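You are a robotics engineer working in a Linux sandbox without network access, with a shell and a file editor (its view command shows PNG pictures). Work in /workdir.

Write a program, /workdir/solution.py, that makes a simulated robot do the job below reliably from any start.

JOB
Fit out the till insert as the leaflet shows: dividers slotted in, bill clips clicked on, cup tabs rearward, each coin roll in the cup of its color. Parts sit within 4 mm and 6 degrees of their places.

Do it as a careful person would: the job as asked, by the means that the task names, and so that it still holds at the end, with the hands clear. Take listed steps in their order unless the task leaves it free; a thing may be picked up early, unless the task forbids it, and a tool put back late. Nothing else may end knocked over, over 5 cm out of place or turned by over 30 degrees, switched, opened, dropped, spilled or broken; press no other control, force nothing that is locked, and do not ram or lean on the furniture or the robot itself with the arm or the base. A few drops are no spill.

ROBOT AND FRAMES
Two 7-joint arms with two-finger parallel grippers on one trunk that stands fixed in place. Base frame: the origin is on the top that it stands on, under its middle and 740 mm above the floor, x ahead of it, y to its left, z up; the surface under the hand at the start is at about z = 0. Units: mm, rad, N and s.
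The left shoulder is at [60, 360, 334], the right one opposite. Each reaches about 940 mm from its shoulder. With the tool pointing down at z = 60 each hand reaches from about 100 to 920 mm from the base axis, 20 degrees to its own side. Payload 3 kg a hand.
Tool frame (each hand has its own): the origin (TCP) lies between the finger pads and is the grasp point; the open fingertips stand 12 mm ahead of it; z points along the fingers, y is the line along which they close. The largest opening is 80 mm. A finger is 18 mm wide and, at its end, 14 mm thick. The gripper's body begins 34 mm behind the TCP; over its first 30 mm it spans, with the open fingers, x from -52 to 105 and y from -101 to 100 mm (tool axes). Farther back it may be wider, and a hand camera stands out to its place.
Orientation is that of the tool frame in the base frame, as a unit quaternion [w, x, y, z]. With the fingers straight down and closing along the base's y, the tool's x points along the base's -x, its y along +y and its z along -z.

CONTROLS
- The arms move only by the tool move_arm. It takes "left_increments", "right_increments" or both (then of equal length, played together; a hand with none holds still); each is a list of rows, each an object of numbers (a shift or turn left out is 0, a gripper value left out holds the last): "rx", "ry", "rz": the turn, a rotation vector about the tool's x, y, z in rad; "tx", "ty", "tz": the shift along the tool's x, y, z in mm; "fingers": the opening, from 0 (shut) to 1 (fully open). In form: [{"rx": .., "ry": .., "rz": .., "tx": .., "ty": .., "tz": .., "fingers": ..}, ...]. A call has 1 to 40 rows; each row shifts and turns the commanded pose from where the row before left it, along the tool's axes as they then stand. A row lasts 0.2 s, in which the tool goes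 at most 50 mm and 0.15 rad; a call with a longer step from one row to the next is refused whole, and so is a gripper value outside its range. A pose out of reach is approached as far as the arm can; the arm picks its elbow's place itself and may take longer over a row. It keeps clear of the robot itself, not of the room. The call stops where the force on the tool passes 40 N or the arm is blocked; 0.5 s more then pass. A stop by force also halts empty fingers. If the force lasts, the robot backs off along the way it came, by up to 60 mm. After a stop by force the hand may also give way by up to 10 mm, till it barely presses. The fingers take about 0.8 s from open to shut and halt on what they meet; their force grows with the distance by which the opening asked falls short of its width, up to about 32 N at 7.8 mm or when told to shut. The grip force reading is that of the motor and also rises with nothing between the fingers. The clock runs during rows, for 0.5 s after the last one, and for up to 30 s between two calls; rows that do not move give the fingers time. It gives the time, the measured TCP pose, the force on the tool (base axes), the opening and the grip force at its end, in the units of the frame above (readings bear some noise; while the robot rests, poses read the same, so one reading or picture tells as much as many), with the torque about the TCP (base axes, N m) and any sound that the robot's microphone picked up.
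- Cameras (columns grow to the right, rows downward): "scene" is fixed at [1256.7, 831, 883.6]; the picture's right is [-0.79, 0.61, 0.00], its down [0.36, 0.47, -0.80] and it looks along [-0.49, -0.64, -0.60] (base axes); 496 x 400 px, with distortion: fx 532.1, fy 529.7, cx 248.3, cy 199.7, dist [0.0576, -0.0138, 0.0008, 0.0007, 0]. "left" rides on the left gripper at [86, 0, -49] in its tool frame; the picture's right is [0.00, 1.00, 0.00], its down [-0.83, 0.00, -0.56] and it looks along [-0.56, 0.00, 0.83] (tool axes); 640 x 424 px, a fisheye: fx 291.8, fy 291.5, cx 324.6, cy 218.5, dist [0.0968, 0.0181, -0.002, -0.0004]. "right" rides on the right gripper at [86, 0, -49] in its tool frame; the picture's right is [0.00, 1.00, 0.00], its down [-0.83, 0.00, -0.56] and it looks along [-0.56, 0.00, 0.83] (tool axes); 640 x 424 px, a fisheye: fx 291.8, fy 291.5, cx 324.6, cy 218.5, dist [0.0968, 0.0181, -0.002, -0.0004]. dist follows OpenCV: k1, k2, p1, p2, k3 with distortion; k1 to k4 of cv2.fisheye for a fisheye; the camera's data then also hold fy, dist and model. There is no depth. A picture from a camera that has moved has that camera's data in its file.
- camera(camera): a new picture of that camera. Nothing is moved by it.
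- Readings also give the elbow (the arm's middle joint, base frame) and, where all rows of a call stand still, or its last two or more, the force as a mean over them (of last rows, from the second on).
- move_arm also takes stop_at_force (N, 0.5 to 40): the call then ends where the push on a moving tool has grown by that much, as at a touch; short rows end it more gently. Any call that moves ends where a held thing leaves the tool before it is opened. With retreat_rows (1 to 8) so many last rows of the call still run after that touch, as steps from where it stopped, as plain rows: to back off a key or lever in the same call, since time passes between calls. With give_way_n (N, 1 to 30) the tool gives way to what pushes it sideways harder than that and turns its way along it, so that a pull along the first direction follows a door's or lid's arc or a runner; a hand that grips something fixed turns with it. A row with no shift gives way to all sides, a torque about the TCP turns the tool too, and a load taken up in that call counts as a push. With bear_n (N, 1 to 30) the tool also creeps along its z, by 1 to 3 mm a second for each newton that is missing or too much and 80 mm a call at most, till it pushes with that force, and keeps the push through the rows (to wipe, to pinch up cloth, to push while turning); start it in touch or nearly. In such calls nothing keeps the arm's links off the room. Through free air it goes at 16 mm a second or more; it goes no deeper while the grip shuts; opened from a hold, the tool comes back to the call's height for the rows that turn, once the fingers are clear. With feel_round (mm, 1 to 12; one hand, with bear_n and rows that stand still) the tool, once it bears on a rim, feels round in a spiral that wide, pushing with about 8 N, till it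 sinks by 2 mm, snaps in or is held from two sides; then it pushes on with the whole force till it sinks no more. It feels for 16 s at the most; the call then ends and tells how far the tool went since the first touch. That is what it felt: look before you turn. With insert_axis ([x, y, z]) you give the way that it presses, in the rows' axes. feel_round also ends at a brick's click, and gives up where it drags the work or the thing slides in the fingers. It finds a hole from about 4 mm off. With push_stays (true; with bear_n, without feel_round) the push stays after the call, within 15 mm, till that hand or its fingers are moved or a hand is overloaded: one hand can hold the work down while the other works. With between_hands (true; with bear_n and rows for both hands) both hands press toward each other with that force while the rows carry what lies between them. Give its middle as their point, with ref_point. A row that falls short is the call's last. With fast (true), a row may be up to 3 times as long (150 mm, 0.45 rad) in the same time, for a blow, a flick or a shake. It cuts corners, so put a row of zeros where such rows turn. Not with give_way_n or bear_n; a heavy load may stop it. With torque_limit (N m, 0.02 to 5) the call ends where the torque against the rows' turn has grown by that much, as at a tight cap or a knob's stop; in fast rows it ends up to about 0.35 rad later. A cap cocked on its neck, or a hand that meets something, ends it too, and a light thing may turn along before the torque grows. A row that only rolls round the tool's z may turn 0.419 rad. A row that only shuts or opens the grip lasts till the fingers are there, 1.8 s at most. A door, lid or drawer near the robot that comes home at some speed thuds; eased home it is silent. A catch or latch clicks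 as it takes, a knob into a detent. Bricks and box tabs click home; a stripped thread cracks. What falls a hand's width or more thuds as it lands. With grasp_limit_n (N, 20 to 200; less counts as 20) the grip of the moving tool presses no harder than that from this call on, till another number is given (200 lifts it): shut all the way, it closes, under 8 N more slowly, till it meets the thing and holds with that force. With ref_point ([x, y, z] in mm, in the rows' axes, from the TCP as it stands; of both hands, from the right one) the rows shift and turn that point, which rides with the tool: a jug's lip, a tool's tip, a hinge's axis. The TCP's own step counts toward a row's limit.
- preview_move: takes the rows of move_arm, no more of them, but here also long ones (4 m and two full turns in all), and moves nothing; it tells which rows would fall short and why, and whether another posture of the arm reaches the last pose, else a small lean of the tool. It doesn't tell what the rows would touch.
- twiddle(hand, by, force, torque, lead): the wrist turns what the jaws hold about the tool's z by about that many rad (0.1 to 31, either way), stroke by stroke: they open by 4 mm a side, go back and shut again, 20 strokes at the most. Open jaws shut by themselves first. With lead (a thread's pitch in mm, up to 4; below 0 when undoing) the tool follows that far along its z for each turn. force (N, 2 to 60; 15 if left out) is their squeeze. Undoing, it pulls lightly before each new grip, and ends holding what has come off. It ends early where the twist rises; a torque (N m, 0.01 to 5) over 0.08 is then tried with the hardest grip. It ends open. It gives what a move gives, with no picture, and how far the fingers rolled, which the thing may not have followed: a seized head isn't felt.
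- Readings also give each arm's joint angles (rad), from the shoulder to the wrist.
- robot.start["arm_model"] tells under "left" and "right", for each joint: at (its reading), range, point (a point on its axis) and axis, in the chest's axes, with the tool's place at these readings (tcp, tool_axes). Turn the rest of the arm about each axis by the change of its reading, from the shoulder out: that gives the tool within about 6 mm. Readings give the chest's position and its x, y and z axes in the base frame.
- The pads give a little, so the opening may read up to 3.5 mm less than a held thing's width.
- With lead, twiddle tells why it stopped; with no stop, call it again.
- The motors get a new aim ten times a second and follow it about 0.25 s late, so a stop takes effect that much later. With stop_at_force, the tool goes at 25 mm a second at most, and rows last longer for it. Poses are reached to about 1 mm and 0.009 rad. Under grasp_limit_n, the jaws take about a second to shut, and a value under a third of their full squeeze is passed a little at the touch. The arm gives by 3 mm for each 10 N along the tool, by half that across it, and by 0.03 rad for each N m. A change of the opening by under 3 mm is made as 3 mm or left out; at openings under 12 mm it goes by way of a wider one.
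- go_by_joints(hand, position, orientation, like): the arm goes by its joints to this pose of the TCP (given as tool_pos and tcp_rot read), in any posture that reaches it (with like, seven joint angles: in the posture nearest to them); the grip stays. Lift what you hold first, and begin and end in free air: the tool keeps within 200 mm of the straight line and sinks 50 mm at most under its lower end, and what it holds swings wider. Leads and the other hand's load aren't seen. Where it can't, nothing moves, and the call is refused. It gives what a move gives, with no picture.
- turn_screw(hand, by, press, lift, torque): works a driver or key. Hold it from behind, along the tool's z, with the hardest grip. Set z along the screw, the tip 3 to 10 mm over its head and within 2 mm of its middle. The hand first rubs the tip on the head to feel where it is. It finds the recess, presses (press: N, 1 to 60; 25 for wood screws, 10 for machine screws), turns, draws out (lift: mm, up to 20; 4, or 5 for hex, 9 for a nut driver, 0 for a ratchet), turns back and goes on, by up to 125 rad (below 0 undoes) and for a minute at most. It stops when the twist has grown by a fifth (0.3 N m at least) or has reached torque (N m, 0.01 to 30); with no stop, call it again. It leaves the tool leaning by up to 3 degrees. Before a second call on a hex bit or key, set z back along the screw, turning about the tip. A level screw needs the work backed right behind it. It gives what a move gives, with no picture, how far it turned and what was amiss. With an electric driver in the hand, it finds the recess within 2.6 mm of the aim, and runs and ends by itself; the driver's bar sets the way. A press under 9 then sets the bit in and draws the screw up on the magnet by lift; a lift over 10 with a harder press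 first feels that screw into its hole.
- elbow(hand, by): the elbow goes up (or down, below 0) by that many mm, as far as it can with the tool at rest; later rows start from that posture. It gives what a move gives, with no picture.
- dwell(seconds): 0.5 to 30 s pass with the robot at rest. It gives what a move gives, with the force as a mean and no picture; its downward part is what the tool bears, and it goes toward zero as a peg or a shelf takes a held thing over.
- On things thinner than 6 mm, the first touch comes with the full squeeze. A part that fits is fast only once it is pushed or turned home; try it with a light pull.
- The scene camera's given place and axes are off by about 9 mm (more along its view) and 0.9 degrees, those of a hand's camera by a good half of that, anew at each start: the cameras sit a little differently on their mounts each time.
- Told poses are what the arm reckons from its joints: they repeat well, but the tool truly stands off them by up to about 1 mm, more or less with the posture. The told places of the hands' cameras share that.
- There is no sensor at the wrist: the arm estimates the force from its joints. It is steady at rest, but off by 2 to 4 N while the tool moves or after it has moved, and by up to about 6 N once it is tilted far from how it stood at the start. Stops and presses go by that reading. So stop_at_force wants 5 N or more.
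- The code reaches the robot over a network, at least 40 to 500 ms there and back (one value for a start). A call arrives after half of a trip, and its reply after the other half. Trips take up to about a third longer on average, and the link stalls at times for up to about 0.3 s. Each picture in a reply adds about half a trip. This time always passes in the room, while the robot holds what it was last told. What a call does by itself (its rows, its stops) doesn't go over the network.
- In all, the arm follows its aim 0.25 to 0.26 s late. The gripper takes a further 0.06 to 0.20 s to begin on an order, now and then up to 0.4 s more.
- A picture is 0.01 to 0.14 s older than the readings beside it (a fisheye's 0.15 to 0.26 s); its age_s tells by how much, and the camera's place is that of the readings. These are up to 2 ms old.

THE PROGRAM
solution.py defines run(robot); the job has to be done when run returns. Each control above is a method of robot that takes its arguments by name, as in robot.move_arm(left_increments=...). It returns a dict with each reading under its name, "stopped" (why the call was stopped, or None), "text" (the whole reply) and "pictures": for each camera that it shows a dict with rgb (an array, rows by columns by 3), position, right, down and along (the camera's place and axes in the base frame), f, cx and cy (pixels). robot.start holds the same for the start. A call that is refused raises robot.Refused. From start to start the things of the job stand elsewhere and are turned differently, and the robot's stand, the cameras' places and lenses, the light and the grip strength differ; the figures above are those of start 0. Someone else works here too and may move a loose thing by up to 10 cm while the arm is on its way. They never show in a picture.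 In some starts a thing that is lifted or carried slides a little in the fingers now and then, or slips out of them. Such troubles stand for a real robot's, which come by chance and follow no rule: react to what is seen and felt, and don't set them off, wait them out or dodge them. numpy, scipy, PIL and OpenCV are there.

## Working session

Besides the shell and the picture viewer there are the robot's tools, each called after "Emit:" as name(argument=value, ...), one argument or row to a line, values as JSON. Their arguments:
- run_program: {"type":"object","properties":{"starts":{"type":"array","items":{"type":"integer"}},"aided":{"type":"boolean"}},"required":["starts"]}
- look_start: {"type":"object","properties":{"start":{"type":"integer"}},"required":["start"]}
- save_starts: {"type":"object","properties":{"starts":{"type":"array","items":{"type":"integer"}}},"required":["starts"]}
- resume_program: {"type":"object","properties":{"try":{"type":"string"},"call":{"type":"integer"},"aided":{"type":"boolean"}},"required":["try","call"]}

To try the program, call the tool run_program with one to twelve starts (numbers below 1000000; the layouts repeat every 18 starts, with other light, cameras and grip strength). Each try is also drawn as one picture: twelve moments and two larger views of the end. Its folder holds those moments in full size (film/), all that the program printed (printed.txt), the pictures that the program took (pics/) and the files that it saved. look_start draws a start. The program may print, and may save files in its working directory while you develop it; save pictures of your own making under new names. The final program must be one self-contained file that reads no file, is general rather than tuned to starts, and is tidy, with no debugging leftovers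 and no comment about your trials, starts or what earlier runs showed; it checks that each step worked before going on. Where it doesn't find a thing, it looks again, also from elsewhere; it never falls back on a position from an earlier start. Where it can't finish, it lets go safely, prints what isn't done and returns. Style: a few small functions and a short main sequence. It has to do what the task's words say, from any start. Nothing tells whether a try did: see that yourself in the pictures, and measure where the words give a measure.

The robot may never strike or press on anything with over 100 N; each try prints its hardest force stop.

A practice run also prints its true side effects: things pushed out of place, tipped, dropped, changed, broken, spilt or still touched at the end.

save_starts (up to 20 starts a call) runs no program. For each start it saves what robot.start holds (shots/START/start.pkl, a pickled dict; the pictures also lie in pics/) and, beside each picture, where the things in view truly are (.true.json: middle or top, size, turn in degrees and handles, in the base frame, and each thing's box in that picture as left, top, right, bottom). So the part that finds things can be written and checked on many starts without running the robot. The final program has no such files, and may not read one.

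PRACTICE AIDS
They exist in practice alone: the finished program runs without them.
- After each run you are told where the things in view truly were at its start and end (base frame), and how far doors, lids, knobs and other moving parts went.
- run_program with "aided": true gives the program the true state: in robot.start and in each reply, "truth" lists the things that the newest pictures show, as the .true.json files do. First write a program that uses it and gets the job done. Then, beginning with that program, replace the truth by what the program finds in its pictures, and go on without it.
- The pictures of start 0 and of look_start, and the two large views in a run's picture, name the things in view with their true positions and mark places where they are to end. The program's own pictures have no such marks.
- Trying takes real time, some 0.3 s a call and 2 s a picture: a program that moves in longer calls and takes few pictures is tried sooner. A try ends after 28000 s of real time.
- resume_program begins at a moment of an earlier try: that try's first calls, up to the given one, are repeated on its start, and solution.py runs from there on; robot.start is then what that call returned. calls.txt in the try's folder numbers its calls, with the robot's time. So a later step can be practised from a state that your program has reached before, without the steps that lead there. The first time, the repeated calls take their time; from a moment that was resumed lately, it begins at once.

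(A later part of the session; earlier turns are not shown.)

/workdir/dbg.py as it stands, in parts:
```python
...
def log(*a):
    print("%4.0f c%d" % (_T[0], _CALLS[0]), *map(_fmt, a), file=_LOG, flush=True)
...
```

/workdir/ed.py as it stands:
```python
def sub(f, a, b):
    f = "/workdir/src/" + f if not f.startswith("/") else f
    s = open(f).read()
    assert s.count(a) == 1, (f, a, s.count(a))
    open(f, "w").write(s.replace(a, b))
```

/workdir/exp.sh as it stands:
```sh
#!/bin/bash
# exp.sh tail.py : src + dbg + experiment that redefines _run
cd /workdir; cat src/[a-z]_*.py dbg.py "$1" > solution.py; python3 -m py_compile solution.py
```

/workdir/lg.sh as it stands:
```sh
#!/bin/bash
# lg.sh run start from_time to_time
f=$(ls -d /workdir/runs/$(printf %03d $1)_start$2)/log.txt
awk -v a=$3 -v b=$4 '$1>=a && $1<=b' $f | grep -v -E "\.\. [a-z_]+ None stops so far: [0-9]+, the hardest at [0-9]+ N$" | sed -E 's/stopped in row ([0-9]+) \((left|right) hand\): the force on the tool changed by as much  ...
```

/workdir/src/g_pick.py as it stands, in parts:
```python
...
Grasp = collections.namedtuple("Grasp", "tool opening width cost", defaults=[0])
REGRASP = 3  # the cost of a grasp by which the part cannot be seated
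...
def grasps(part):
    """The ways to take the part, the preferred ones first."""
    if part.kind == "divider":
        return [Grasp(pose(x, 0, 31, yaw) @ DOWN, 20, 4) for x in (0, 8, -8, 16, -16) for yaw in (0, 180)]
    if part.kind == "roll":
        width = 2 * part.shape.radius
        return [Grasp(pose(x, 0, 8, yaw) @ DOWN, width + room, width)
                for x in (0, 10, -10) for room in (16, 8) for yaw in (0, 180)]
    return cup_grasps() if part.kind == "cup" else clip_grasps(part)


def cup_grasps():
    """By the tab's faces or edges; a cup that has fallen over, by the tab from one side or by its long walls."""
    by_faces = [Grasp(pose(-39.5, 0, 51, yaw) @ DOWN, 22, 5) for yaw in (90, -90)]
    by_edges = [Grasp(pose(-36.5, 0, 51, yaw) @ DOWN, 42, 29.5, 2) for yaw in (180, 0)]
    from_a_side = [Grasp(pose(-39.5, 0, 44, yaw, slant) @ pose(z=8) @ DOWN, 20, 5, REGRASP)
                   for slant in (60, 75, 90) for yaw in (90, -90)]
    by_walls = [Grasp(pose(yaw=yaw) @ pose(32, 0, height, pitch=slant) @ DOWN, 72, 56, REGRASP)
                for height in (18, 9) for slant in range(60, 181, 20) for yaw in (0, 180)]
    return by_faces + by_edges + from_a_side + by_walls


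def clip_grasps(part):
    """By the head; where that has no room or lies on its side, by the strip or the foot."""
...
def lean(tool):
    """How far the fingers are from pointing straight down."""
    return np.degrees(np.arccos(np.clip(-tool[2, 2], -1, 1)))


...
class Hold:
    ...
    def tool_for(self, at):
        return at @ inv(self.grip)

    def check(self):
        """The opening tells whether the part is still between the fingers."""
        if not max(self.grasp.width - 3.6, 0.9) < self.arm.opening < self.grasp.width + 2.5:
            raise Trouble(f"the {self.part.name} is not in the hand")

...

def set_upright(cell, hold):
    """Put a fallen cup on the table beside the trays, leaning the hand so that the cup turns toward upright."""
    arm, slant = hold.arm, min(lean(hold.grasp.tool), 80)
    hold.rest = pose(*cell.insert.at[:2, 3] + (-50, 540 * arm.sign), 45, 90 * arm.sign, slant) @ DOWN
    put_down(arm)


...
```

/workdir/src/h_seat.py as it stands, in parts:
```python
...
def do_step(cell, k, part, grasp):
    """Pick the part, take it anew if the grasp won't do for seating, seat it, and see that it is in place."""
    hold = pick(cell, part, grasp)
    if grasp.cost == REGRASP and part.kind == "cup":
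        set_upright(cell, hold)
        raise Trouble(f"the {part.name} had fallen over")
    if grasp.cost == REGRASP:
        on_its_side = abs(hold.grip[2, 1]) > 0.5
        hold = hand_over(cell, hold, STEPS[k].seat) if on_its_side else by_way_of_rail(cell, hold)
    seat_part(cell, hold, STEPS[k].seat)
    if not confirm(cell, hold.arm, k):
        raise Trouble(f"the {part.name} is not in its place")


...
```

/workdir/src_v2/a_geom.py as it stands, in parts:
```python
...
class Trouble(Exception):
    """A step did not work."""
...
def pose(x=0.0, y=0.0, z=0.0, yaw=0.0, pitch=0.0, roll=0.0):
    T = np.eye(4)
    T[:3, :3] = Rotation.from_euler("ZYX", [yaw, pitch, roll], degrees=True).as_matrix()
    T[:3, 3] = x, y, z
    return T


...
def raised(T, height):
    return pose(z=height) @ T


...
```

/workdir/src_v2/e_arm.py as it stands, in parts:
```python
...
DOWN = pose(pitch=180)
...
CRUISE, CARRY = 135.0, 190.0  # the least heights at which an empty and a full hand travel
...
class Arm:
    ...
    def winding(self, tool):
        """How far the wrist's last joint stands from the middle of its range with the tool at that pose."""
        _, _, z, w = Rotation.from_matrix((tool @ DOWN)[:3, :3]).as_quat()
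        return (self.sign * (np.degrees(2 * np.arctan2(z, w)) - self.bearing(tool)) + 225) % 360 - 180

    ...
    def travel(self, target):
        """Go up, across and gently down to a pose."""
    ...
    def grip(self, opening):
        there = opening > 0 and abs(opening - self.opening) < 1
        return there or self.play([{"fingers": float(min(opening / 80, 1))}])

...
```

```bash
cd /workdir && grep -H " grasp .* roll " runs/02[5-9]_*/log.txt runs/03[0-5]_*/log.txt | grep -v -E "028_start49|032_start69" | awk '{for(i=1;i<=NF;i++) if($i=="roll") print $(i+1), $1}' | sort -n | head -8; W=130 ./lg.sh 28 49 900 1400 | grep -E "TROUBLE|grasp.*roll|truth.*roll|closed" | head -14; tail -3 runs/028_start49/printed.txt
```

```text
1.24 runs/031_start69/log.txt:1330
1.40 runs/031_start69/log.txt:1235
1.48 runs/028_start51/log.txt:
1.69 runs/031_start69/log.txt:1142
1.81 runs/028_start51/log.txt:
1.86 runs/032_start62/log.txt:
2.40 runs/025_start50/log.txt:1076
2.42 runs/031_start69/log.txt:1051
 903 c556 grasp 11 green roll 3.27 <484.3 332.7 13.9 | -179.5 0.4 0.0> <0.0 0.0 8.0 | 180.0 0.0 180.0> (27.00 19.00 0)
 935 c571 closed green roll 17.90 [-0.5 -0.1 0.2 -0.0 -0.1 -0.0]
 950 c577 truth dime roll [618.0, -79.0, 86.0] -90.00 2
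 963 c588 truth dime roll [619.0, -78.0, 17.0] -89.00 0
 968 c591 grasp 12 orange roll 3.70 <486.0 271.4 16.9 | -178.8 -0.2 0.0> <0.0 0.0 8.0 | -0.0 0.0 180.0> (41.00 25.00 0)
 988 c606 closed orange roll 24.20 [0.5 0.0 -0.7 -0.0 -0.0 0.0]
 999 c612 truth quarter roll [619.0, -21.0, 90.0] 90.00 1
1012 c623 truth quarter roll [618.0, -21.0, 20.0] 90.00 0
1017 c626 grasp 13 grey roll 3.71 <698.6 -248.6 16.7 | -90.6 1.8 0.0> <0.0 0.0 8.0 | -0.0 0.0 180.0> (43.00 27.00 0)
1042 c645 closed grey roll 27.00 [0.2 1.3 -2.7 -0.5 0.2 0.0]
1052 c649 TROUBLE the right hand did not get where it should
1063 c656 truth dollar roll [615.0, 36.0, 22.0] -89.00 158
1144 c704 grasp 13 grey roll -1.59 <613.9 38.9 17.3 | 2.1 -2.3 -0.0> <0.0 0.0 8.0 | 180.0 0.0 180.0> (35.00 27.00 0)
1154 c709 TROUBLE the grey roll is not where it was
Giving up: too many attempts have failed.
Not done: grey roll.
VERDICT divider x3 0.7mm 0deg; cup x4 1.4mm 1deg; roll x4 5.1mm 1deg; clip x3 1.1mm 1deg;
```

```bash
cd /workdir && python3 - <<'EOF'
from ed import sub
sub("g_pick.py", '''    """The ways to take the part, the preferred ones first."""
    if part.kind == "divider":
        return [Grasp(pose(x, 0, 31, yaw) @ DOWN, 20, 4) for x in (0, 8, -8, 16, -16) for yaw in (0, 180)]
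    if part.kind == "roll":
        width = 2 * part.shape.radius
        return [Grasp(pose(x, 0, 8, yaw) @ DOWN, width + room, width)
                for x in (0, 10, -10) for room in (16, 8) for yaw in (0, 180)]
    return cup_grasps() if part.kind == "cup" else clip_grasps(part)


def cup_grasps():''','''    """The ways to take the part, the preferred ones first."""
    return {"divider": divider_grasps, "roll": roll_grasps, "cup": cup_grasps, "clip": clip_grasps}[part.kind](part)


def divider_grasps(_):
    """By the faces, at the top edge near its middle."""
    return [Grasp(pose(x, 0, 31, yaw) @ DOWN, 20, 4) for x in (0, 8, -8, 16, -16) for yaw in (0, 180)]


def roll_grasps(part):
    """By the sides; a roll that lies against something, by its ends."""
    width = 2 * part.shape.radius
    by_sides = [Grasp(pose(x, 0, 8, yaw) @ DOWN, width + room, width)
                for x in (0, 10, -10) for room in (16, 8) for yaw in (0, 180)]
    by_ends = [Grasp(pose(0, y, height, yaw) @ DOWN, 79, 66, REGRASP)
               for height in (8, 12) for y in (0, 4, -4) for yaw in (90, -90)]
    return by_sides + by_ends


def cup_grasps(_):''')
sub("g_pick.py", '''def set_upright(cell, hold):
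    """Put a fallen cup on the table beside the trays, leaning the hand so that the cup turns toward upright."""
    arm, slant = hold.arm, min(lean(hold.grasp.tool), 80)
    hold.rest = pose(*cell.insert.at[:2, 3] + (-50, 540 * arm.sign), 45, 90 * arm.sign, slant) @ DOWN
''','''def put_aside(cell, hold):
    """Put a part on the table beside the trays. With a fallen cup the hand leans, to turn it toward upright."""
    arm, slant = hold.arm, min(lean(hold.grasp.tool), 80)
    height = 45 if hold.part.kind == "cup" else 15
    hold.rest = pose(*cell.insert.at[:2, 3] + (-50, 540 * arm.sign), height, 90 * arm.sign, slant) @ DOWN
''')
sub("h_seat.py", '''    if grasp.cost == REGRASP and part.kind == "cup":
        set_upright(cell, hold)
        raise Trouble(f"the {part.name} had fallen over")
''','''    if grasp.cost == REGRASP and part.kind != "clip":
        put_aside(cell, hold)
        raise Trouble(f"the {part.name} lay badly and was put aside")
''')
EOF
cat > x8.py <<'EOF'

_dropped = set(); _line_up = line_up; _rng = []
def line_up(cell, hold, seat, height):
    if hold.part.kind == "roll" and hold.part.name not in _dropped and len(_dropped) < 3:
        _dropped.add(hold.part.name); arm = hold.arm
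        if not _rng: _rng.append(np.random.default_rng(int(abs(cell.insert.at[1, 3]) * 1000)))
        rng = _rng[0]
        at = cell.insert.at @ pose(rng.uniform(-70, 20), rng.uniform(-110, 110), 0, rng.normal(0, 25))
        goal = min((hold.tool_for(at @ pose(yaw=y)) for y in (0, 180)), key=lambda T: abs(arm.winding(T)))
        arm.travel(raised(goal, CARRY - goal[2, 3])); arm.grip(arm.opening + 8); arm.robot.dwell(seconds=2); arm.grip(0)
        log("DROP", hold.part.name); hold.check()
    return _line_up(cell, hold, seat, height)
EOF
./exp.sh x8.py; awk 'length>120' src/*.py
```

```text
(no output)
```

Emit:
run_program(
  starts=[58,62,66,69],
  aided=true,
)

```text
start 58: the program crashed; ended at 3959 s after 2381 calls; force stops 1, the hardest at 40 N; side effects: till divider on the floor; till nickel roll was dropped, not set down; till dime roll was dropped, not set down; till quarter roll was dropped, not set down; picture: runs/042_start58/film.png
truly, at the start (base frame, mm): till insert middle [504.0, 50.0, 22.0], turned 91.0 degrees; long divider middle [413.0, 340.0, 22.0], turned 90.0 degrees; short divider middle [570.0, 228.0, 22.0], turned 180.0 degrees; short divider middle [570.0, 268.0, 22.0], turned 180.0 degrees; nickel cup middle [609.0, -239.0, 31.0], turned 82.0 degrees; nickel roll middle [489.0, -143.0, 15.0], turned 86.0 degrees; dime cup middle [603.0, -327.0, 31.0], turned 85.0 degrees; dime roll middle [490.0, 440.0, 13.0], turned 90.0 degrees; quarter cup middle [473.0, -319.0, 31.0], turned 88.0 degrees; quarter roll middle [482.0, 353.0, 16.0], turned -169.0 degrees; dollar cup middle [479.0, -231.0, 31.0], turned 91.0 degrees; dollar roll middle [619.0, -151.0, 18.0], turned 86.0 degrees; bill clip middle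 [606.0, 325.0, 27.0], turned 90.0 degrees; bill clip middle [606.0, 383.0, 27.0], turned 90.0 degrees; bill clip middle [639.0, 544.0, 10.0], turned 17.0 degrees; divider tray middle [530.0, 340.0, 17.0], turned 90.0 degrees
truly, at the end (base frame, mm): till insert middle [395.0, 4.0, 22.0], turned 77.0 degrees; long divider middle [437.0, -6.0, 22.0], turned 77.0 degrees; short divider middle [783.0, -85.0, -738.0], turned 109.0 degrees; short divider middle [347.0, -25.0, 22.0], turned -13.0 degrees; nickel cup middle [469.0, -104.0, 31.0], turned 77.0 degrees; nickel roll middle [475.0, -107.0, 19.0], turned -103.0 degrees; dime cup middle [483.0, -46.0, 31.0], turned 77.0 degrees; dime roll middle [489.0, -47.0, 18.0], turned 76.0 degrees; quarter cup middle [496.0, 11.0, 31.0], turned 76.0 degrees; quarter roll middle [502.0, 10.0, 21.0], turned 76.0 degrees; dollar cup middle [508.0, 67.0, 31.0], turned 77.0 degrees; dollar roll middle [514.0, 65.0, 22.0], turned -103.0 degrees; bill clip middle [294.0, -52.0, 29.0], turned 77.0 degrees; bill clip middle [312.0, 24.0, 29.0], turned 78.0 degrees; bill clip middle [329.0, 98.0, 29.0], turned 77.0 degrees; divider tray middle [532.0, 340.0, 17.0], turned 90.0 degrees
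Trying again: the blue roll is not in the hand.
Trying again: the green roll is not in the hand.
Trying again: the orange roll is not in the hand.
Trying again: the blue roll lay badly and was put aside.
Trying again: the fingers catch on something.
Trying again: the fingers catch on something.
Trying again: the green roll is not in the hand.
Trying again: something is in the way of the orange roll.
Trying again: something is in the way of the green roll.
Trying again: the orange roll is not where it was.
Trying again: the green roll does not go home.
Trying again: the short divider is not in the hand.
Trying again: the short divider could not be lined up.
Trying again: the short divider could not be lined up.
Trying again: the left hand did not get where it should.
Trying again: the short divider has slipped in the hand.
Trying again: the short divider is not where it was.
Trying again: the short divider is not in the hand.
Trying again: something is in the way of the short divider.
Trying again: something is in the way of the short divider.
Trying again: the short divider is not in the hand.
Giving up: too many attempts have failed.
Not done: short divider.
Traceback (most recent call last):
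  File "solution.py", line 1474, in run
    S = {"long": [(41.7, 0, 22)], "short": [(-41, y, 22) for y in SLOT_YS], "bill": [(-86, y, 29) for y in STUD_YS]}.get(w[0]) or [(95, C[w[0]], 31 if w[1] == "cup" else 20)]
                                                                                                                                        ~^^^^^^
KeyError: 'till'

start 62: the program ran to its end; ended at 2073 s after 1297 calls; force stops 0; side effects: till nickel roll was dropped, not set down; till dime roll was dropped, not set down; till quarter roll was dropped, not set down; picture: runs/042_start62/film.png
truly, at the start (base frame, mm): till insert middle [506.0, 54.0, 22.0], turned 89.0 degrees; long divider middle [429.0, 336.0, 22.0], turned 93.0 degrees; short divider middle [592.0, 232.0, 22.0], turned -177.0 degrees; short divider middle [590.0, 272.0, 22.0], turned -177.0 degrees; nickel cup middle [595.0, -237.0, 31.0], turned 86.0 degrees; nickel roll middle [470.0, -148.0, 15.0], turned 90.0 degrees; dime cup middle [595.0, -325.0, 31.0], turned 89.0 degrees; dime roll middle [501.0, 440.0, 13.0], turned 93.0 degrees; quarter cup middle [465.0, -325.0, 31.0], turned 92.0 degrees; quarter roll middle [504.0, 380.0, 16.0], turned 93.0 degrees; dollar cup middle [466.0, -220.0, 31.0], turned -96.0 degrees; dollar roll middle [569.0, -149.0, 18.0], turned 108.0 degrees; bill clip middle [622.0, 331.0, 27.0], turned 93.0 degrees; bill clip middle [619.0, 389.0, 27.0], turned 93.0 degrees; bill clip middle [617.0, 447.0, 27.0], turned 93.0 degrees; divider tray middle [546.0, 342.0, 17.0], turned 93.0 degrees
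truly, at the end (base frame, mm): till insert middle [506.0, 59.0, 22.0], turned 90.0 degrees; long divider middle [548.0, 59.0, 22.0], turned 90.0 degrees; short divider middle [465.0, 20.0, 22.0], turned -180.0 degrees; short divider middle [465.0, 97.0, 22.0], turned -180.0 degrees; nickel cup middle [603.0, -26.0, 31.0], turned 90.0 degrees; nickel roll middle [513.0, 121.0, 15.0], turned -107.0 degrees; dime cup middle [602.0, 31.0, 31.0], turned 90.0 degrees; dime roll middle [507.0, 0.0, 14.0], turned -94.0 degrees; quarter cup middle [602.0, 89.0, 31.0], turned 90.0 degrees; quarter roll middle [524.0, 53.0, 35.0], turned -33.0 degrees; dollar cup middle [601.0, 147.0, 31.0], turned 90.0 degrees; dollar roll middle [601.0, 148.0, 22.0], turned 90.0 degrees; bill clip middle [421.0, -19.0, 29.0], turned 90.0 degrees; bill clip middle [420.0, 59.0, 29.0], turned 91.0 degrees; bill clip middle [420.0, 135.0, 29.0], turned 90.0 degrees; divider tray middle [546.0, 342.0, 17.0], turned 93.0 degrees
Trying again: the blue roll is not in the hand.
Trying again: the green roll is not in the hand.
Trying again: the orange roll is not in the hand.
Trying again: something is in the way of the blue roll.
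Trying again: something is in the way of the green roll.
Trying again: something is in the way of the green roll.
Trying again: something is in the way of the green roll.
Trying again: something is in the way of the blue roll.
Trying again: something is in the way of the green roll.
Trying again: something is in the way of the green roll.
Trying again: something is in the way of the blue roll.
Trying again: something is in the way of the blue roll.
Trying again: something is in the way of the blue roll.
Giving up: too many attempts have failed.
Not done: blue roll, green roll, orange roll.
VERDICT divider x3 0.7mm 2deg; cup x4 2.8mm 0deg; roll x4 173.1mm 57deg; clip x3 1.3mm 1deg;

start 66: the program ran to its end; ended at 2315 s after 1534 calls; force stops 0; side effects: till quarter roll was dropped, not set down; till dime roll was dropped, not set down; till nickel roll was dropped, not set down; picture: runs/042_start66/film.png
truly, at the start (base frame, mm): till insert middle [524.0, -50.0, 22.0], turned 90.0 degrees; long divider middle [434.0, 230.0, 22.0], turned 90.0 degrees; short divider middle [592.0, 118.0, 22.0], turned 180.0 degrees; short divider middle [592.0, 158.0, 22.0], turned 180.0 degrees; nickel cup middle [595.0, -337.0, 31.0], turned 86.0 degrees; nickel roll middle [496.0, -276.0, 15.0], turned 82.0 degrees; dime cup middle [595.0, -425.0, 31.0], turned 89.0 degrees; dime roll middle [512.0, 330.0, 13.0], turned 90.0 degrees; quarter cup middle [465.0, -425.0, 31.0], turned 92.0 degrees; quarter roll middle [512.0, 270.0, 16.0], turned 90.0 degrees; dollar cup middle [465.0, -337.0, 31.0], turned 95.0 degrees; dollar roll middle [600.0, -248.0, 18.0], turned 90.0 degrees; bill clip middle [627.0, 215.0, 27.0], turned 90.0 degrees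; bill clip middle [627.0, 273.0, 27.0], turned 90.0 degrees; bill clip middle [559.0, 365.0, 12.0], turned -4.0 degrees; divider tray middle [552.0, 230.0, 17.0], turned 90.0 degrees
truly, at the end (base frame, mm): till insert middle [524.0, -49.0, 22.0], turned 90.0 degrees; long divider middle [567.0, -50.0, 22.0], turned 90.0 degrees; short divider middle [484.0, -88.0, 22.0], turned 0.0 degrees; short divider middle [483.0, -11.0, 22.0], turned 180.0 degrees; nickel cup middle [619.0, -135.0, 31.0], turned 90.0 degrees; nickel roll middle [618.0, -137.0, 19.0], turned -90.0 degrees; dime cup middle [619.0, -78.0, 31.0], turned 90.0 degrees; dime roll middle [481.0, 17.0, 25.0], turned 72.0 degrees; quarter cup middle [619.0, -20.0, 31.0], turned 90.0 degrees; quarter roll middle [619.0, -20.0, 21.0], turned -91.0 degrees; dollar cup middle [620.0, 37.0, 31.0], turned 90.0 degrees; dollar roll middle [620.0, 37.0, 22.0], turned 90.0 degrees; bill clip middle [438.0, -127.0, 29.0], turned 90.0 degrees; bill clip middle [438.0, -49.0, 29.0], turned 90.0 degrees; bill clip middle [438.0, 29.0, 29.0], turned 91.0 degrees; coin cup tray middle [530.0, -340.0, 6.0], turned 90.0 degrees
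Trying again: the blue roll is not in the hand.
Trying again: the green roll is not in the hand.
Trying again: the orange roll is not in the hand.
Trying again: the orange roll lay badly and was put aside.
Trying again: something is in the way of the green roll.
Trying again: the green roll is not where it was.
Trying again: the green roll is not where it was.
Trying again: the green roll is not where it was.
Trying again: something is in the way of the green roll.
Trying again: something is in the way of the green roll.
Trying again: the green roll is not where it was.
Trying again: the green roll is not where it was.
Trying again: the green roll is not where it was.
Trying again: the green roll is not where it was.
Giving up: too many attempts have failed.
Not done: green roll.
VERDICT divider x3 1.6mm 0deg; cup x4 1.4mm 0deg; roll x4 167.5mm 18deg; clip x3 0.7mm 1deg;

start 69: the program ran to its end; ended at 2302 s after 1463 calls; force stops 1, the hardest at 40 N; side effects: till dollar roll was dropped, not set down; till nickel roll was dropped, not set down; till quarter roll was dropped, not set down; picture: runs/042_start69/film.png
truly, at the start (base frame, mm): till insert middle [512.0, 48.0, 22.0], turned 90.0 degrees; long divider middle [440.0, 360.0, 22.0], turned 83.0 degrees; short divider middle [583.0, 229.0, 22.0], turned 173.0 degrees; short divider middle [588.0, 269.0, 22.0], turned 173.0 degrees; nickel cup middle [615.0, -220.0, 31.0], turned 44.0 degrees; nickel roll middle [469.0, -142.0, 15.0], turned 90.0 degrees; dime cup middle [594.0, -319.0, 31.0], turned 89.0 degrees; dime roll middle [544.0, 471.0, 13.0], turned -90.0 degrees; quarter cup middle [464.0, -319.0, 31.0], turned 92.0 degrees; quarter roll middle [523.0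, 332.0, 16.0], turned 58.0 degrees; dollar cup middle [464.0, -231.0, 31.0], turned 95.0 degrees; dollar roll middle [599.0, -142.0, 18.0], turned 90.0 degrees; bill clip middle [630.0, 322.0, 27.0], turned 83.0 degrees; bill clip middle [637.0, 379.0, 27.0], turned 83.0 degrees; bill clip middle [644.0, 437.0, 27.0], turned 83.0 degrees; coin cup tray middle [529.0, -234.0, 6.0], turned 90.0 degrees
truly, at the end (base frame, mm): till insert middle [509.0, 49.0, 22.0], turned 90.0 degrees; long divider middle [550.0, 49.0, 22.0], turned 90.0 degrees; short divider middle [468.0, 11.0, 22.0], turned 180.0 degrees; short divider middle [468.0, 88.0, 22.0], turned -180.0 degrees; nickel cup middle [603.0, -37.0, 31.0], turned 90.0 degrees; nickel roll middle [604.0, -38.0, 19.0], turned -90.0 degrees; dime cup middle [603.0, 20.0, 31.0], turned 90.0 degrees; dime roll middle [603.0, 21.0, 18.0], turned 90.0 degrees; quarter cup middle [603.0, 79.0, 31.0], turned 90.0 degrees; quarter roll middle [515.0, 135.0, 17.0], turned 87.0 degrees; dollar cup middle [603.0, 137.0, 31.0], turned 90.0 degrees; dollar roll middle [438.0, 147.0, 18.0], turned 94.0 degrees; bill clip middle [423.0, -27.0, 29.0], turned 91.0 degrees; bill clip middle [423.0, 50.0, 29.0], turned 90.0 degrees; bill clip middle [423.0, 126.0, 29.0], turned 89.0 degrees; divider tray middle [557.0, 347.0, 17.0], turned 83.0 degrees
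Trying again: the green cup is not where it was.
Trying again: the blue roll is not in the hand.
Trying again: the orange roll is not in the hand.
Trying again: the grey roll is not in the hand.
Trying again: the green roll is not in the hand.
Trying again: the orange roll is not in the hand.
Trying again: something is in the way of the orange roll.
Trying again: something is in the way of the orange roll.
Trying again: something is in the way of the grey roll.
Trying again: something is in the way of the grey roll.
Trying again: something is in the way of the grey roll.
Trying again: something is in the way of the orange roll.
Trying again: something is in the way of the orange roll.
Trying again: something is in the way of the orange roll.
Trying again: something is in the way of the grey roll.
Trying again: something is in the way of the grey roll.
Giving up: too many attempts have failed.
Not done: orange roll, grey roll.
VERDICT divider x3 0.7mm 0deg; cup x4 1.4mm 0deg; roll x4 166.4mm 4deg; clip x3 1.3mm 1deg;
```

```bash
cd /workdir; W=170 ./lg.sh 42 58 1200 2900 | grep -E "TROUBLE|grasp|truth (till|short|.* roll)|closed|touched|put_down [TF]|stopped|force|find insert|home\?.*False" | grep -v "TOUCH" | cut -c1-150 | head -100
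```

```text
1230 c782 grasp 10 blue roll 3.57 <453.7 -487.9 12.7 | 179.6 -0.5 0.0> <0.0 0.0 8.0 | -0.0 0.0 180.0> (38.00 22.00 0)
1252 c798 closed blue roll 21.50 [-0.7 0.4 0.2 0.0 0.0 0.1]
1265 c804 truth nickel roll [599.0, -36.0, 90.0] -89.00 45
1280 c815 truth nickel roll [599.0, -36.0, 19.0] -89.00 45
1284 c818 grasp 11 green roll -0.93 <501.4 74.0 14.7 | -0.2 -0.3 0.0> <10.0 0.0 8.0 | 180.0 0.0 180.0> (35.00 19.00 0)
1330 c842 TROUBLE the fingers catch on something
1340 c849 truth till insert [503.0, 47.0, 22.0] 90.00 0
1340 c849 truth short divider [463.0, 86.0, 22.0] -180.00 0
1340 c849 truth short divider [463.0, 8.0, 22.0] -180.00 0
1340 c849 truth nickel roll [599.0, -38.0, 19.0] -89.00 44
1340 c849 truth dime roll [504.0, 73.0, 14.0] 90.00 18
1340 c849 truth quarter roll [490.0, -25.0, 24.0] 113.00 23
1340 c849 truth dollar roll [598.0, 135.0, 22.0] 90.00 0
1340 c849 find insert 0.60 <500.2 50.5 -8.9 | 0.8 0.7 0.3>
1340 c849 find insert 0.57 <502.3 47.2 -0.6 | 1.0 0.7 -0.2>
1350 c855 home? green roll 0.07 [4.6 1.7 1.5 0.0 -0.0 0.1] False #126
1364 c864 home? green roll 0.07 [-3.9 -4.9 -1.5 -0.0 0.1 0.1] False #128
1396 c884 grasp 11 green roll -1.95 <502.1 76.4 13.6 | 3.4 1.8 -0.0> <10.0 0.0 8.0 | -0.0 0.0 180.0> (35.00 19.00 0)
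1444 c907 TROUBLE the fingers catch on something
1454 c914 truth dime roll [503.0, 74.0, 13.0] 90.00 24
1454 c914 find insert 0.60 <502.5 45.9 0.2 | 0.6 0.2 0.6>
1454 c914 find insert 0.58 <502.5 45.9 0.2 | 0.5 0.2 0.4>
1464 c920 home? green roll 0.07 [3.2 2.0 0.8 0.0 0.0 -0.1] False #133
1479 c929 home? green roll 0.07 [-4.3 -4.6 -1.4 -0.0 -0.0 -0.1] False #135
1515 c949 grasp 11 green roll -0.57 <501.5 73.3 15.6 | -179.7 0.5 0.0> <0.0 0.0 8.0 | 180.0 0.0 180.0> (35.00 19.00 0)
1561 c970 closed green roll 21.10 [0.4 -0.6 -4.3 -0.5 -0.2 -0.2]
1562 c971 TROUBLE the green roll is not in the hand
1572 c974 put_down False <503.8 74.1 63.9 | 0.2 -0.5 179.7>
1582 c981 truth short divider [462.0, 74.0, 40.0] -180.00 6
1582 c981 truth dime roll [504.0, 73.0, 13.0] -91.00 135
1582 c981 truth quarter roll [491.0, -27.0, 24.0] 114.00 22
1582 c981 find insert 0.58 <502.8 45.7 0.6 | 0.6 0.0 0.2>
1582 c981 find insert 0.58 <502.8 45.8 0.5 | 0.6 0.1 0.1>
1592 c987 home? green roll 0.07 [3.2 -3.2 -1.0 0.0 0.1 -0.2] False #141
1607 c996 home? green roll 0.07 [-3.8 -5.0 -1.0 0.0 0.0 -0.0] False #143
1654 c1025 grasp 12 orange roll -0.42 <491.6 -24.1 18.5 | -166.1 -0.1 -0.0> <10.0 0.0 8.0 | -0.0 0.0 180.0> (33.00 25.00 0)
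1676 c1040 touched early [-0.5 0.1 -7.7 0.0 -0.2 -0.1]
1676 c1040 TROUBLE something is in the way of the orange roll
1687 c1048 truth short divider [464.0, 12.0, 39.0] -176.00 12
1687 c1048 find insert 0.57 <503.0 46.1 0.6 | 0.5 0.1 0.1>
1687 c1048 find insert 0.58 <503.0 46.1 0.6 | 0.6 0.1 0.1>
1697 c1054 home? orange roll 0.10 [-4.5 2.9 2.0 -0.0 -0.2 -0.3] False #150
1711 c1063 home? orange roll 0.07 [-5.0 4.7 1.4 -0.0 -0.2 -0.5] False #152
1743 c1082 grasp 11 green roll -1.43 <504.5 73.8 15.9 | 178.2 -1.4 0.0> <10.0 0.0 8.0 | -0.0 0.0 180.0> (35.00 19.00 0)
1768 c1096 touched early [-0.4 -0.2 -7.5 0.3 -0.1 0.3]
1768 c1096 TROUBLE something is in the way of the green roll
1778 c1103 truth short divider [463.0, 12.0, 37.0] -176.00 11
1778 c1103 find insert 0.59 <502.5 46.1 0.4 | 0.5 0.2 0.3>
1778 c1103 find insert 0.59 <502.5 46.1 0.4 | 0.5 0.2 0.2>
1788 c1109 home? green roll 0.08 [3.0 1.9 0.2 0.0 0.1 -0.1] False #158
1802 c1118 home? green roll 0.08 [-3.8 -5.2 -1.0 0.0 0.1 -0.0] False #160
1833 c1138 grasp 12 orange roll -1.25 <492.0 -23.2 19.7 | -167.7 2.2 -0.0> <10.0 0.0 8.0 | 180.0 0.0 180.0> (33.00 25.00 0)
1848 c1144 TROUBLE the orange roll is not where it was
1860 c1151 find insert 0.60 <500.5 49.9 -9.0 | 0.7 0.6 0.4>
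1860 c1151 find insert 0.55 <503.0 46.1 0.3 | 0.7 0.4 -0.1>
1869 c1157 home? orange roll 0.10 [6.6 1.2 3.5 -0.0 0.1 0.1] False #165
1884 c1166 home? orange roll 0.08 [-5.3 4.8 1.3 -0.0 -0.1 -0.5] False #167
1917 c1185 grasp 11 green roll -1.80 <502.6 72.5 14.8 | 178.6 -0.2 0.0> <10.0 0.0 8.0 | 180.0 0.0 180.0> (35.00 19.00 0)
1944 c1199 touched early [0.6 0.6 -3.4 -0.3 -0.1 0.2]
1946 c1201 closed green roll 17.80 [0.5 0.6 -4.5 -0.2 -0.1 0.2]
1960 c1207 truth short divider [639.0, 19.0, 117.0] 2.00 2
1960 c1207 truth short divider [463.0, 12.0, 35.0] -176.00 8
1960 c1207 truth dime roll [597.0, 19.0, 90.0] 90.00 135
1976 c1217 truth short divider [475.0, 430.0, 314.0] -38.00 2
1976 c1217 truth dime roll [442.0, 457.0, 287.0] 50.00 135
1976 c1217 find insert 0.58 <502.7 46.0 -0.3 | 0.6 0.4 0.3>
1976 c1217 find insert 0.56 <502.7 46.0 -0.2 | 0.6 0.3 0.2>
1991 c1222 truth short divider [635.0, 18.0, 120.0] 2.00 0
1991 c1222 truth dime roll [594.0, 17.0, 91.0] 88.00 135
2007 c1232 find insert 0.62 <502.7 46.0 0.6 | 0.5 0.2 0.3>
2007 c1232 find insert 0.60 <502.7 46.0 0.5 | 0.6 0.2 0.3>
2021 c1237 truth dime roll [596.0, 18.0, 91.0] 88.00 135
2038 c1247 find insert 0.60 <500.3 50.0 -9.0 | 0.7 0.5 0.4>
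2038 c1247 find insert 0.57 <502.1 46.6 -1.5 | 0.9 0.9 0.3>
2052 c1252 truth short divider [634.0, 20.0, 120.0] 1.00 0
2052 c1252 truth dime roll [594.0, 20.0, 91.0] 88.00 135
2068 c1262 truth dime roll [442.0, 457.0, 287.0] 52.00 135
2068 c1262 find insert 0.56 <503.0 46.1 0.4 | 0.8 0.4 -0.1>
2068 c1262 find insert 0.56 <502.6 46.4 -0.3 | 0.9 0.6 -0.2>
2068 c1262 TROUBLE the green roll does not go home
2088 c1267 put_down False <492.9 72.7 26.5 | -1.1 0.5 179.7>
2099 c1274 find insert 0.60 <503.1 45.9 0.5 | 0.6 0.1 0.2>
2099 c1274 find insert 0.59 <503.1 45.9 0.4 | 0.6 0.1 0.2>
2109 c1280 home? green roll 0.08 [3.8 1.6 0.9 -0.0 -0.1 -0.3] False #181
2123 c1289 home? green roll 0.07 [0.5 -5.4 -0.7 -0.0 -0.1 -0.1] False #183
2169 c1318 grasp 12 orange roll -1.78 <492.0 -22.7 18.1 | 13.7 -0.1 0.0> <0.0 0.0 8.0 | 180.0 0.0 180.0> (33.00 25.00 0)
2192 c1334 closed orange roll 24.40 [0.3 -0.7 -0.3 -0.0 -0.1 -0.3]
2203 c1340 truth short divider [464.0, 14.0, 22.0] -175.00 0
2203 c1340 truth quarter roll [594.0, 77.0, 97.0] 96.00 24
2212 c1345 truth quarter roll [594.0, 77.0, 92.0] 91.00 20
2226 c1356 truth quarter roll [597.0, 77.0, 20.0] 90.00 22
2259 c1378 grasp 11 green roll -2.07 <501.9 71.9 15.0 | 179.6 0.5 0.0> <10.0 0.0 8.0 | 180.0 0.0 180.0> (35.00 19.00 0)
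2286 c1392 touched early [0.4 0.2 -2.7 -0.2 0.2 -0.1]
2288 c1394 closed green roll 17.80 [-0.4 -0.5 -3.6 -0.2 0.2 0.1]
2302 c1400 truth short divider [639.0, 18.0, 115.0] -1.00 3
2302 c1400 truth dime roll [598.0, 18.0, 88.0] 90.00 138
2318 c1410 truth short divider [472.0, 429.0, 315.0] -42.00 3
2318 c1410 find insert 0.59 <500.6 49.8 -8.9 | 0.8 0.7 0.3>
2318 c1410 find insert 0.56 <502.1 46.4 -1.3 | 0.9 0.9 0.3>
2333 c1415 truth short divider [635.0, 21.0, 115.0] -2.00 4
```

```bash
cd /workdir; ls; wc -l src/*.py; cat src/g_pick.py
```

```text
__pycache__
ba.py
base.py
bev.py
build.sh
cam.py
ck.py
data.py
dbg.py
dbg_old.py
dd.py
det2.txt
dev.py
e1.py
e2.py
e3.py
e4.py
ed.py
err.py
err2.py
exp.sh
final_v1.py
final_v2.py
fitlib.py
fixL4.npy
fixL4b.npy
fixR4.npy
fv.py
kv.py
kv2.py
lg.sh
m_ins.py
m_ins2.py
m_parts.py
mont.py
mounts.pkl
p1.py
p2.py
p3.py
p4.py
pfit.py
pics
rp.py
runs
shots
show.py
solution.py
src
src_bak_inline_logs
src_v2
st.py
start0
sumdet.py
t_abs.py
t_cal.py
t_col.py
t_cup2.py
t_cup3.py
t_det.py
t_hand.py
t_hand2.py
t_ins.py
t_m.py
t_plan.py
t_plan2.py
t_prof.py
t_rib.py
t_rib2.py
t_rib3.py
t_rib4.py
t_roll.py
t_tumble.py
t_tumble2.py
t_v.py
tumble.pkl
v
x1.py
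x2.py
x3.py
x4.py
x5.py
x6.py
x7.py
x8.py
z1.py
z2.py
zoom.py
   80 src/a_geom.py
  217 src/b_shapes.py
  190 src/c_view.py
  155 src/d_find.py
  131 src/e_arm.py
  169 src/f_cell.py
  231 src/g_pick.py
  192 src/h_seat.py
 1365 total
# ---------------------------------------------------------------- picking

# The tool's pose in the part's frame, the opening beforehand, the width held, and how unwelcome the grasp is.
Grasp = collections.namedtuple("Grasp", "tool opening width cost", defaults=[0])
REGRASP = 3  # the cost of a grasp by which the part cannot be seated
PLAY = (3, 1.5, 3, 0.3, 3, 1)  # how far a held part may have shifted and turned, in the tool's axes
BY_THE_HEAD = Grasp(pose(0, 0, 8, 180) @ DOWN, 34, 20)
TABLE = box(-1000, 2000, -1500, 1500, -100, 2)


def hand_points(opening, width):
    """Points on the closing fingers, the gripper's body and the camera, in the tool frame."""
    across = np.outer((-1, 1), np.linspace(width / 2, opening / 2 + 14, 7)).ravel()
    return np.r_[lattice(np.linspace(-9, 9, 6), across, np.arange(12, -34, -4)),
                 lattice((-10, 0, 10), np.outer((-1, 1), opening / 2 + np.array([20, 27])).ravel(), [-22]),
                 lattice((-25, -8, 8, 25), np.linspace(-100, 100, 15), [-34]),
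                 lattice(np.linspace(40, 105, 6), (-20, 0, 20), [-34])]


def grasps(part):
    """The ways to take the part, the preferred ones first."""
    return {"divider": divider_grasps, "roll": roll_grasps, "cup": cup_grasps, "clip": clip_grasps}[part.kind](part)


def divider_grasps(_):
    """By the faces, at the top edge near its middle."""
    return [Grasp(pose(x, 0, 31, yaw) @ DOWN, 20, 4) for x in (0, 8, -8, 16, -16) for yaw in (0, 180)]


def roll_grasps(part):
    """By the sides; a roll that lies against something, by its ends."""
    width = 2 * part.shape.radius
    by_sides = [Grasp(pose(x, 0, 8, yaw) @ DOWN, width + room, width)
                for x in (0, 10, -10) for room in (16, 8) for yaw in (0, 180)]
    by_ends = [Grasp(pose(0, y, height, yaw) @ DOWN, 79, 66, REGRASP)
               for height in (8, 12) for y in (0, 4, -4) for yaw in (90, -90)]
    return by_sides + by_ends


def cup_grasps(_):
    """By the tab's faces or edges; a cup that has fallen over, by the tab from one side or by its long walls."""
    by_faces = [Grasp(pose(-39.5, 0, 51, yaw) @ DOWN, 22, 5) for yaw in (90, -90)]
    by_edges = [Grasp(pose(-36.5, 0, 51, yaw) @ DOWN, 42, 29.5, 2) for yaw in (180, 0)]
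    from_a_side = [Grasp(pose(-39.5, 0, 44, yaw, slant) @ pose(z=8) @ DOWN, 20, 5, REGRASP)
                   for slant in (60, 75, 90) for yaw in (90, -90)]
    by_walls = [Grasp(pose(yaw=yaw) @ pose(32, 0, height, pitch=slant) @ DOWN, 72, 56, REGRASP)
                for height in (18, 9) for slant in range(60, 181, 20) for yaw in (0, 180)]
    return by_faces + by_edges + from_a_side + by_walls


def clip_grasps(part):
    """By the head; where that has no room or lies on its side, by the strip or the foot."""
    sideways = pose(roll=-90 if part.at[2, 1] > 0 else 90)
    by_strip = [Grasp(STRIP @ sideways @ pose(x, 0, height, 180) @ DOWN, opening, 3, REGRASP)
                for height in (7, 9) for opening in (16, 11) for x in (66, 71, 76, 61)]
    by_foot = [Grasp(FOOT @ sideways @ pose(4, 0, height, 180) @ DOWN, opening, 9, REGRASP)
               for height in (7, 9) for opening in (20, 15)]
    upright = [Grasp(frame @ pose(0, 0, height, 180) @ DOWN, width + 12, width, REGRASP)
               for frame, width in ((FOOT, 17.5), (STRIP @ pose(65), 14)) for height in (6, 9)]
    return [BY_THE_HEAD, BY_THE_HEAD._replace(opening=28)] + by_strip + by_foot + upright


def lean(tool):
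    """How far the fingers are from pointing straight down."""
    return np.degrees(np.arccos(np.clip(-tool[2, 2], -1, 1)))


def rate(cell, part, grasp, seat):
    """The merit of a grasp: a part well seen, room for the hand, fingers that point down, a wrist little wound."""
    arm, tool = cell.arm_for(part.at), part.at @ grasp.tool
    others = [cell.insert] + cell.seated() + cell.around(part)
    room = gap(place(tool, hand_points(grasp.opening, grasp.width)), blocks_of(others) + [TABLE])
    winding = max(abs(arm.winding(T)) for T in [tool] + [cell.insert.at @ seat @ grasp.tool] * (grasp.cost < REGRASP))
    failures = sum(near(tool, other, 8, 15) for other in cell.failed)
    return (min(room, 4) + 0.03 * tool[2, 3] - 3 * failures - 10 * (part.score <= SURE)
            - 0.01 * winding - 0.1 * max(winding - 150, 0) - 0.5 * max(lean(tool) - 30, 0))


def seat_is_free(cell, k, part):
    """Whether no loose thing but this part lies in or over the place of step k."""
    points, others = place(cell.insert.at @ STEPS[k].seat, part.shape.points), blocks_of(cell.around(part))
    return all(gap(points + (0, 0, height), others) > 1 for height in (0, 20, 40))


def choose(cell, numbers):
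    """The one of these steps that is easiest now, with its part and grasp."""
    options = [(rate(cell, part, grasp, STEPS[k].seat) - grasp.cost - 0.04 * rank - 0.5 * k, k, part, grasp)
               for k in numbers for part in cell.loose if part.name == STEPS[k].name and seat_is_free(cell, k, part)
               for rank, grasp in enumerate(grasps(part)) if lean(part.at @ grasp.tool) < 40]
    if not options:
        raise Trouble(f"no {names(numbers)} is in sight that can be taken")
    return max(options, key=lambda option: option[0])[1:]


class Hold:
    """A part in a hand: its pose in the tool frame (`grip`), and a tool pose at which it can be put down (`rest`)."""

    def __init__(self, arm, part, grasp):
        self.arm, self.part, self.grasp, self.rest = arm, part, grasp, arm.tool
        self.grip = inv(arm.tool) @ part.at

    @property
    def at(self):
        return self.arm.tool @ self.grip

    def tool_for(self, at):
        return at @ inv(self.grip)

    def check(self):
        """The opening tells whether the part is still between the fingers."""
        if not max(self.grasp.width - 3.6, 0.9) < self.arm.opening < self.grasp.width + 2.5:
            raise Trouble(f"the {self.part.name} is not in the hand")

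    def measure(self, view, spread=PLAY):
        """See how the part sits between the pads; `spread` is how far it may have slid and swung."""
        self.check()
        tool, starts = self.arm.tool, [pose(pitch=8 * k) if spread[4] else pose(y=spread[1] * k) for k in (0, -1, 1)]
        fits = [fit([view], self.part.shape, tool @ start @ self.grip, spread, tool) for start in starts]
        at, score = max(fits, key=lambda result: result[1] - 0.005 * apart(self.at, result[0])[1])
        self.part.at, self.grip = at, inv(tool) @ at
        if score < 0.33 or (self.part.kind != "roll" and not near(self.grip, inv(self.grasp.tool), 40, 14)):
            raise Trouble(f"the {self.part.name} has slipped in the hand")


def shut(arm, grasp):
    """Shut the fingers; where their tips catch on something, do it a little higher."""
    for _ in range(3):
        if arm.grip(0) and arm.opening < grasp.width + 2.5:
            return
        arm.grip(grasp.opening)
        arm.move(arm.aim @ pose(z=-2))
    raise Trouble("the fingers catch on something")


def take(arm, part, grasp, spread, blocks):
    """Close in on the part, placing it anew from each picture on the way, and shut the fingers on it."""
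    arm.grip(grasp.opening)
    arm.travel(part.at @ grasp.tool @ pose(z=-90))
    views = []
    for share, back, enough in ((1, 36, 0.36), (0.5, 28, 0.28)):
        views.append(arm.look())
        at, _ = fit(views, part.shape, part.at, share * np.array(spread), blocks=blocks)
        score = agreement(views[-1:], part.shape, at, blocks)
        if score < enough:
            raise Trouble(f"the {part.name} is not where it was")
        part.at = Part(part.name, at).at
        arm.reach(part.at @ grasp.tool @ pose(z=-back))
    target = part.at @ grasp.tool
    if not arm.ease(arm.slack() @ target):
        if not near(arm.tool, target, 5, 4):
            raise Trouble(f"something is in the way of the {part.name}")
        arm.move(arm.aim @ pose(z=-1))
    shut(arm, grasp)
    part.at = arm.tool @ inv(grasp.tool @ nudge(step_between(target, arm.tool) * [1, 0, 1, 0, 1, 0]))
    hold = Hold(arm, part, grasp)
    hold.check()
    arm.hold = hold
    return hold


def pick(cell, part, grasp):
    """Take the part and lift it. The grasp counts as failed unless that works."""
    arm = cell.use(cell.arm_for(part.at))
    cell.failed.append(part.at @ grasp.tool)
    hold = take(arm, part, grasp, (4, 4, 3, 2, 2, 2.5), blocks_of(cell.around(part)))
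    cell.loose = [other for other in cell.loose if other is not part]
    arm.move(raised(arm.aim, 45), pace=12)
    hold.check()
    cell.failed.pop()
    return hold


def hand_over(cell, hold, seat):
    """Pass a clip that was taken from its side to the other hand, which takes it by its head."""
    giver, taker = hold.arm, cell.other(hold.arm)
    tilted = pose(560, cell.insert.at[1, 3], CARRY + 15, roll=45 * giver.sign)
    spot = min((tilted @ pose(yaw=yaw) @ pose(-45) for yaw in (0, 180)), key=lambda at: hold.tool_for(at)[2, 2])
    giver.travel(hold.tool_for(spot))
    taker.grip(BY_THE_HEAD.opening)
    taker.travel(hold.at @ BY_THE_HEAD.tool @ pose(z=-90))
    view = taker.look()
    view.screens += hand_blocks(giver.tool, giver.opening)
    hold.measure(view, (4, 3, 4, 1.5, 3, 1.5))
    taken = take(taker, hold.part, BY_THE_HEAD, (3, 3, 3, 2, 2, 2), hand_blocks(giver.tool, giver.opening))
    taken.rest = taken.tool_for(cell.insert.at @ seat)
    giver.let_go()
    giver.move(giver.aim @ pose(20, 0, -60))
    cell.use(taker)
    return taken


def by_way_of_rail(cell, hold):
    """Set a clip whose head had no room for the fingers on a free stretch of the rail, and take it by its head."""
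    trays, others = ([part for part in cell.loose if (part.name == "tray") == is_tray] for is_tray in (True, False))
    if not trays:
        raise Trouble("the tray is not in sight")
    spots = [Part("clip", levelled(trays[0].at) @ pose(29.5, y, 43)) for y in range(-15, 101, 10)]
    spot = max(spots, key=lambda spot: min(gap(place(spot.at, spot.shape.points), blocks_of(others)), 60))
    hold.measure(hold.arm.look())
    hold.rest = hold.tool_for(spot.at)
    put_down(hold.arm)
    return pick(cell, spot, BY_THE_HEAD)


def put_aside(cell, hold):
    """Put a part on the table beside the trays. With a fallen cup the hand leans, to turn it toward upright."""
    arm, slant = hold.arm, min(lean(hold.grasp.tool), 80)
    height = 45 if hold.part.kind == "cup" else 15
    hold.rest = pose(*cell.insert.at[:2, 3] + (-50, 540 * arm.sign), height, 90 * arm.sign, slant) @ DOWN
    put_down(arm)


def put_down(arm):
    """Lower what the hand holds until it rests, and let go. A clip that hangs is drawn along to lay it down."""
    hold = arm.hold
    if hold and arm.opening > 0.9:
        with contextlib.suppress(Trouble):
            arm.travel(raised(hold.rest, CARRY - hold.rest[2, 3]))
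        down = raised(arm.aim, hold.rest[2, 3] - arm.aim[2, 3])
        arm.ease(down)
        hang = arm.tool[2, 3] - down[2, 3]
        if hang > 35 and hold.part.kind == "clip":
            outward = unit(place(hold.rest @ inv(hold.grasp.tool), (45, 0, -15))[:2] - hold.rest[:2, 3])
            arm.move(raised(down, hang + 15))
            arm.move(pose(*outward * hang) @ arm.aim, pace=15)
            arm.ease(raised(arm.aim, -50))
            arm.move(raised(down, arm.aim[2, 3] - down[2, 3]), pace=2.5, bear_n=7)
    if hold or not arm.parked:
        arm.let_go()
```

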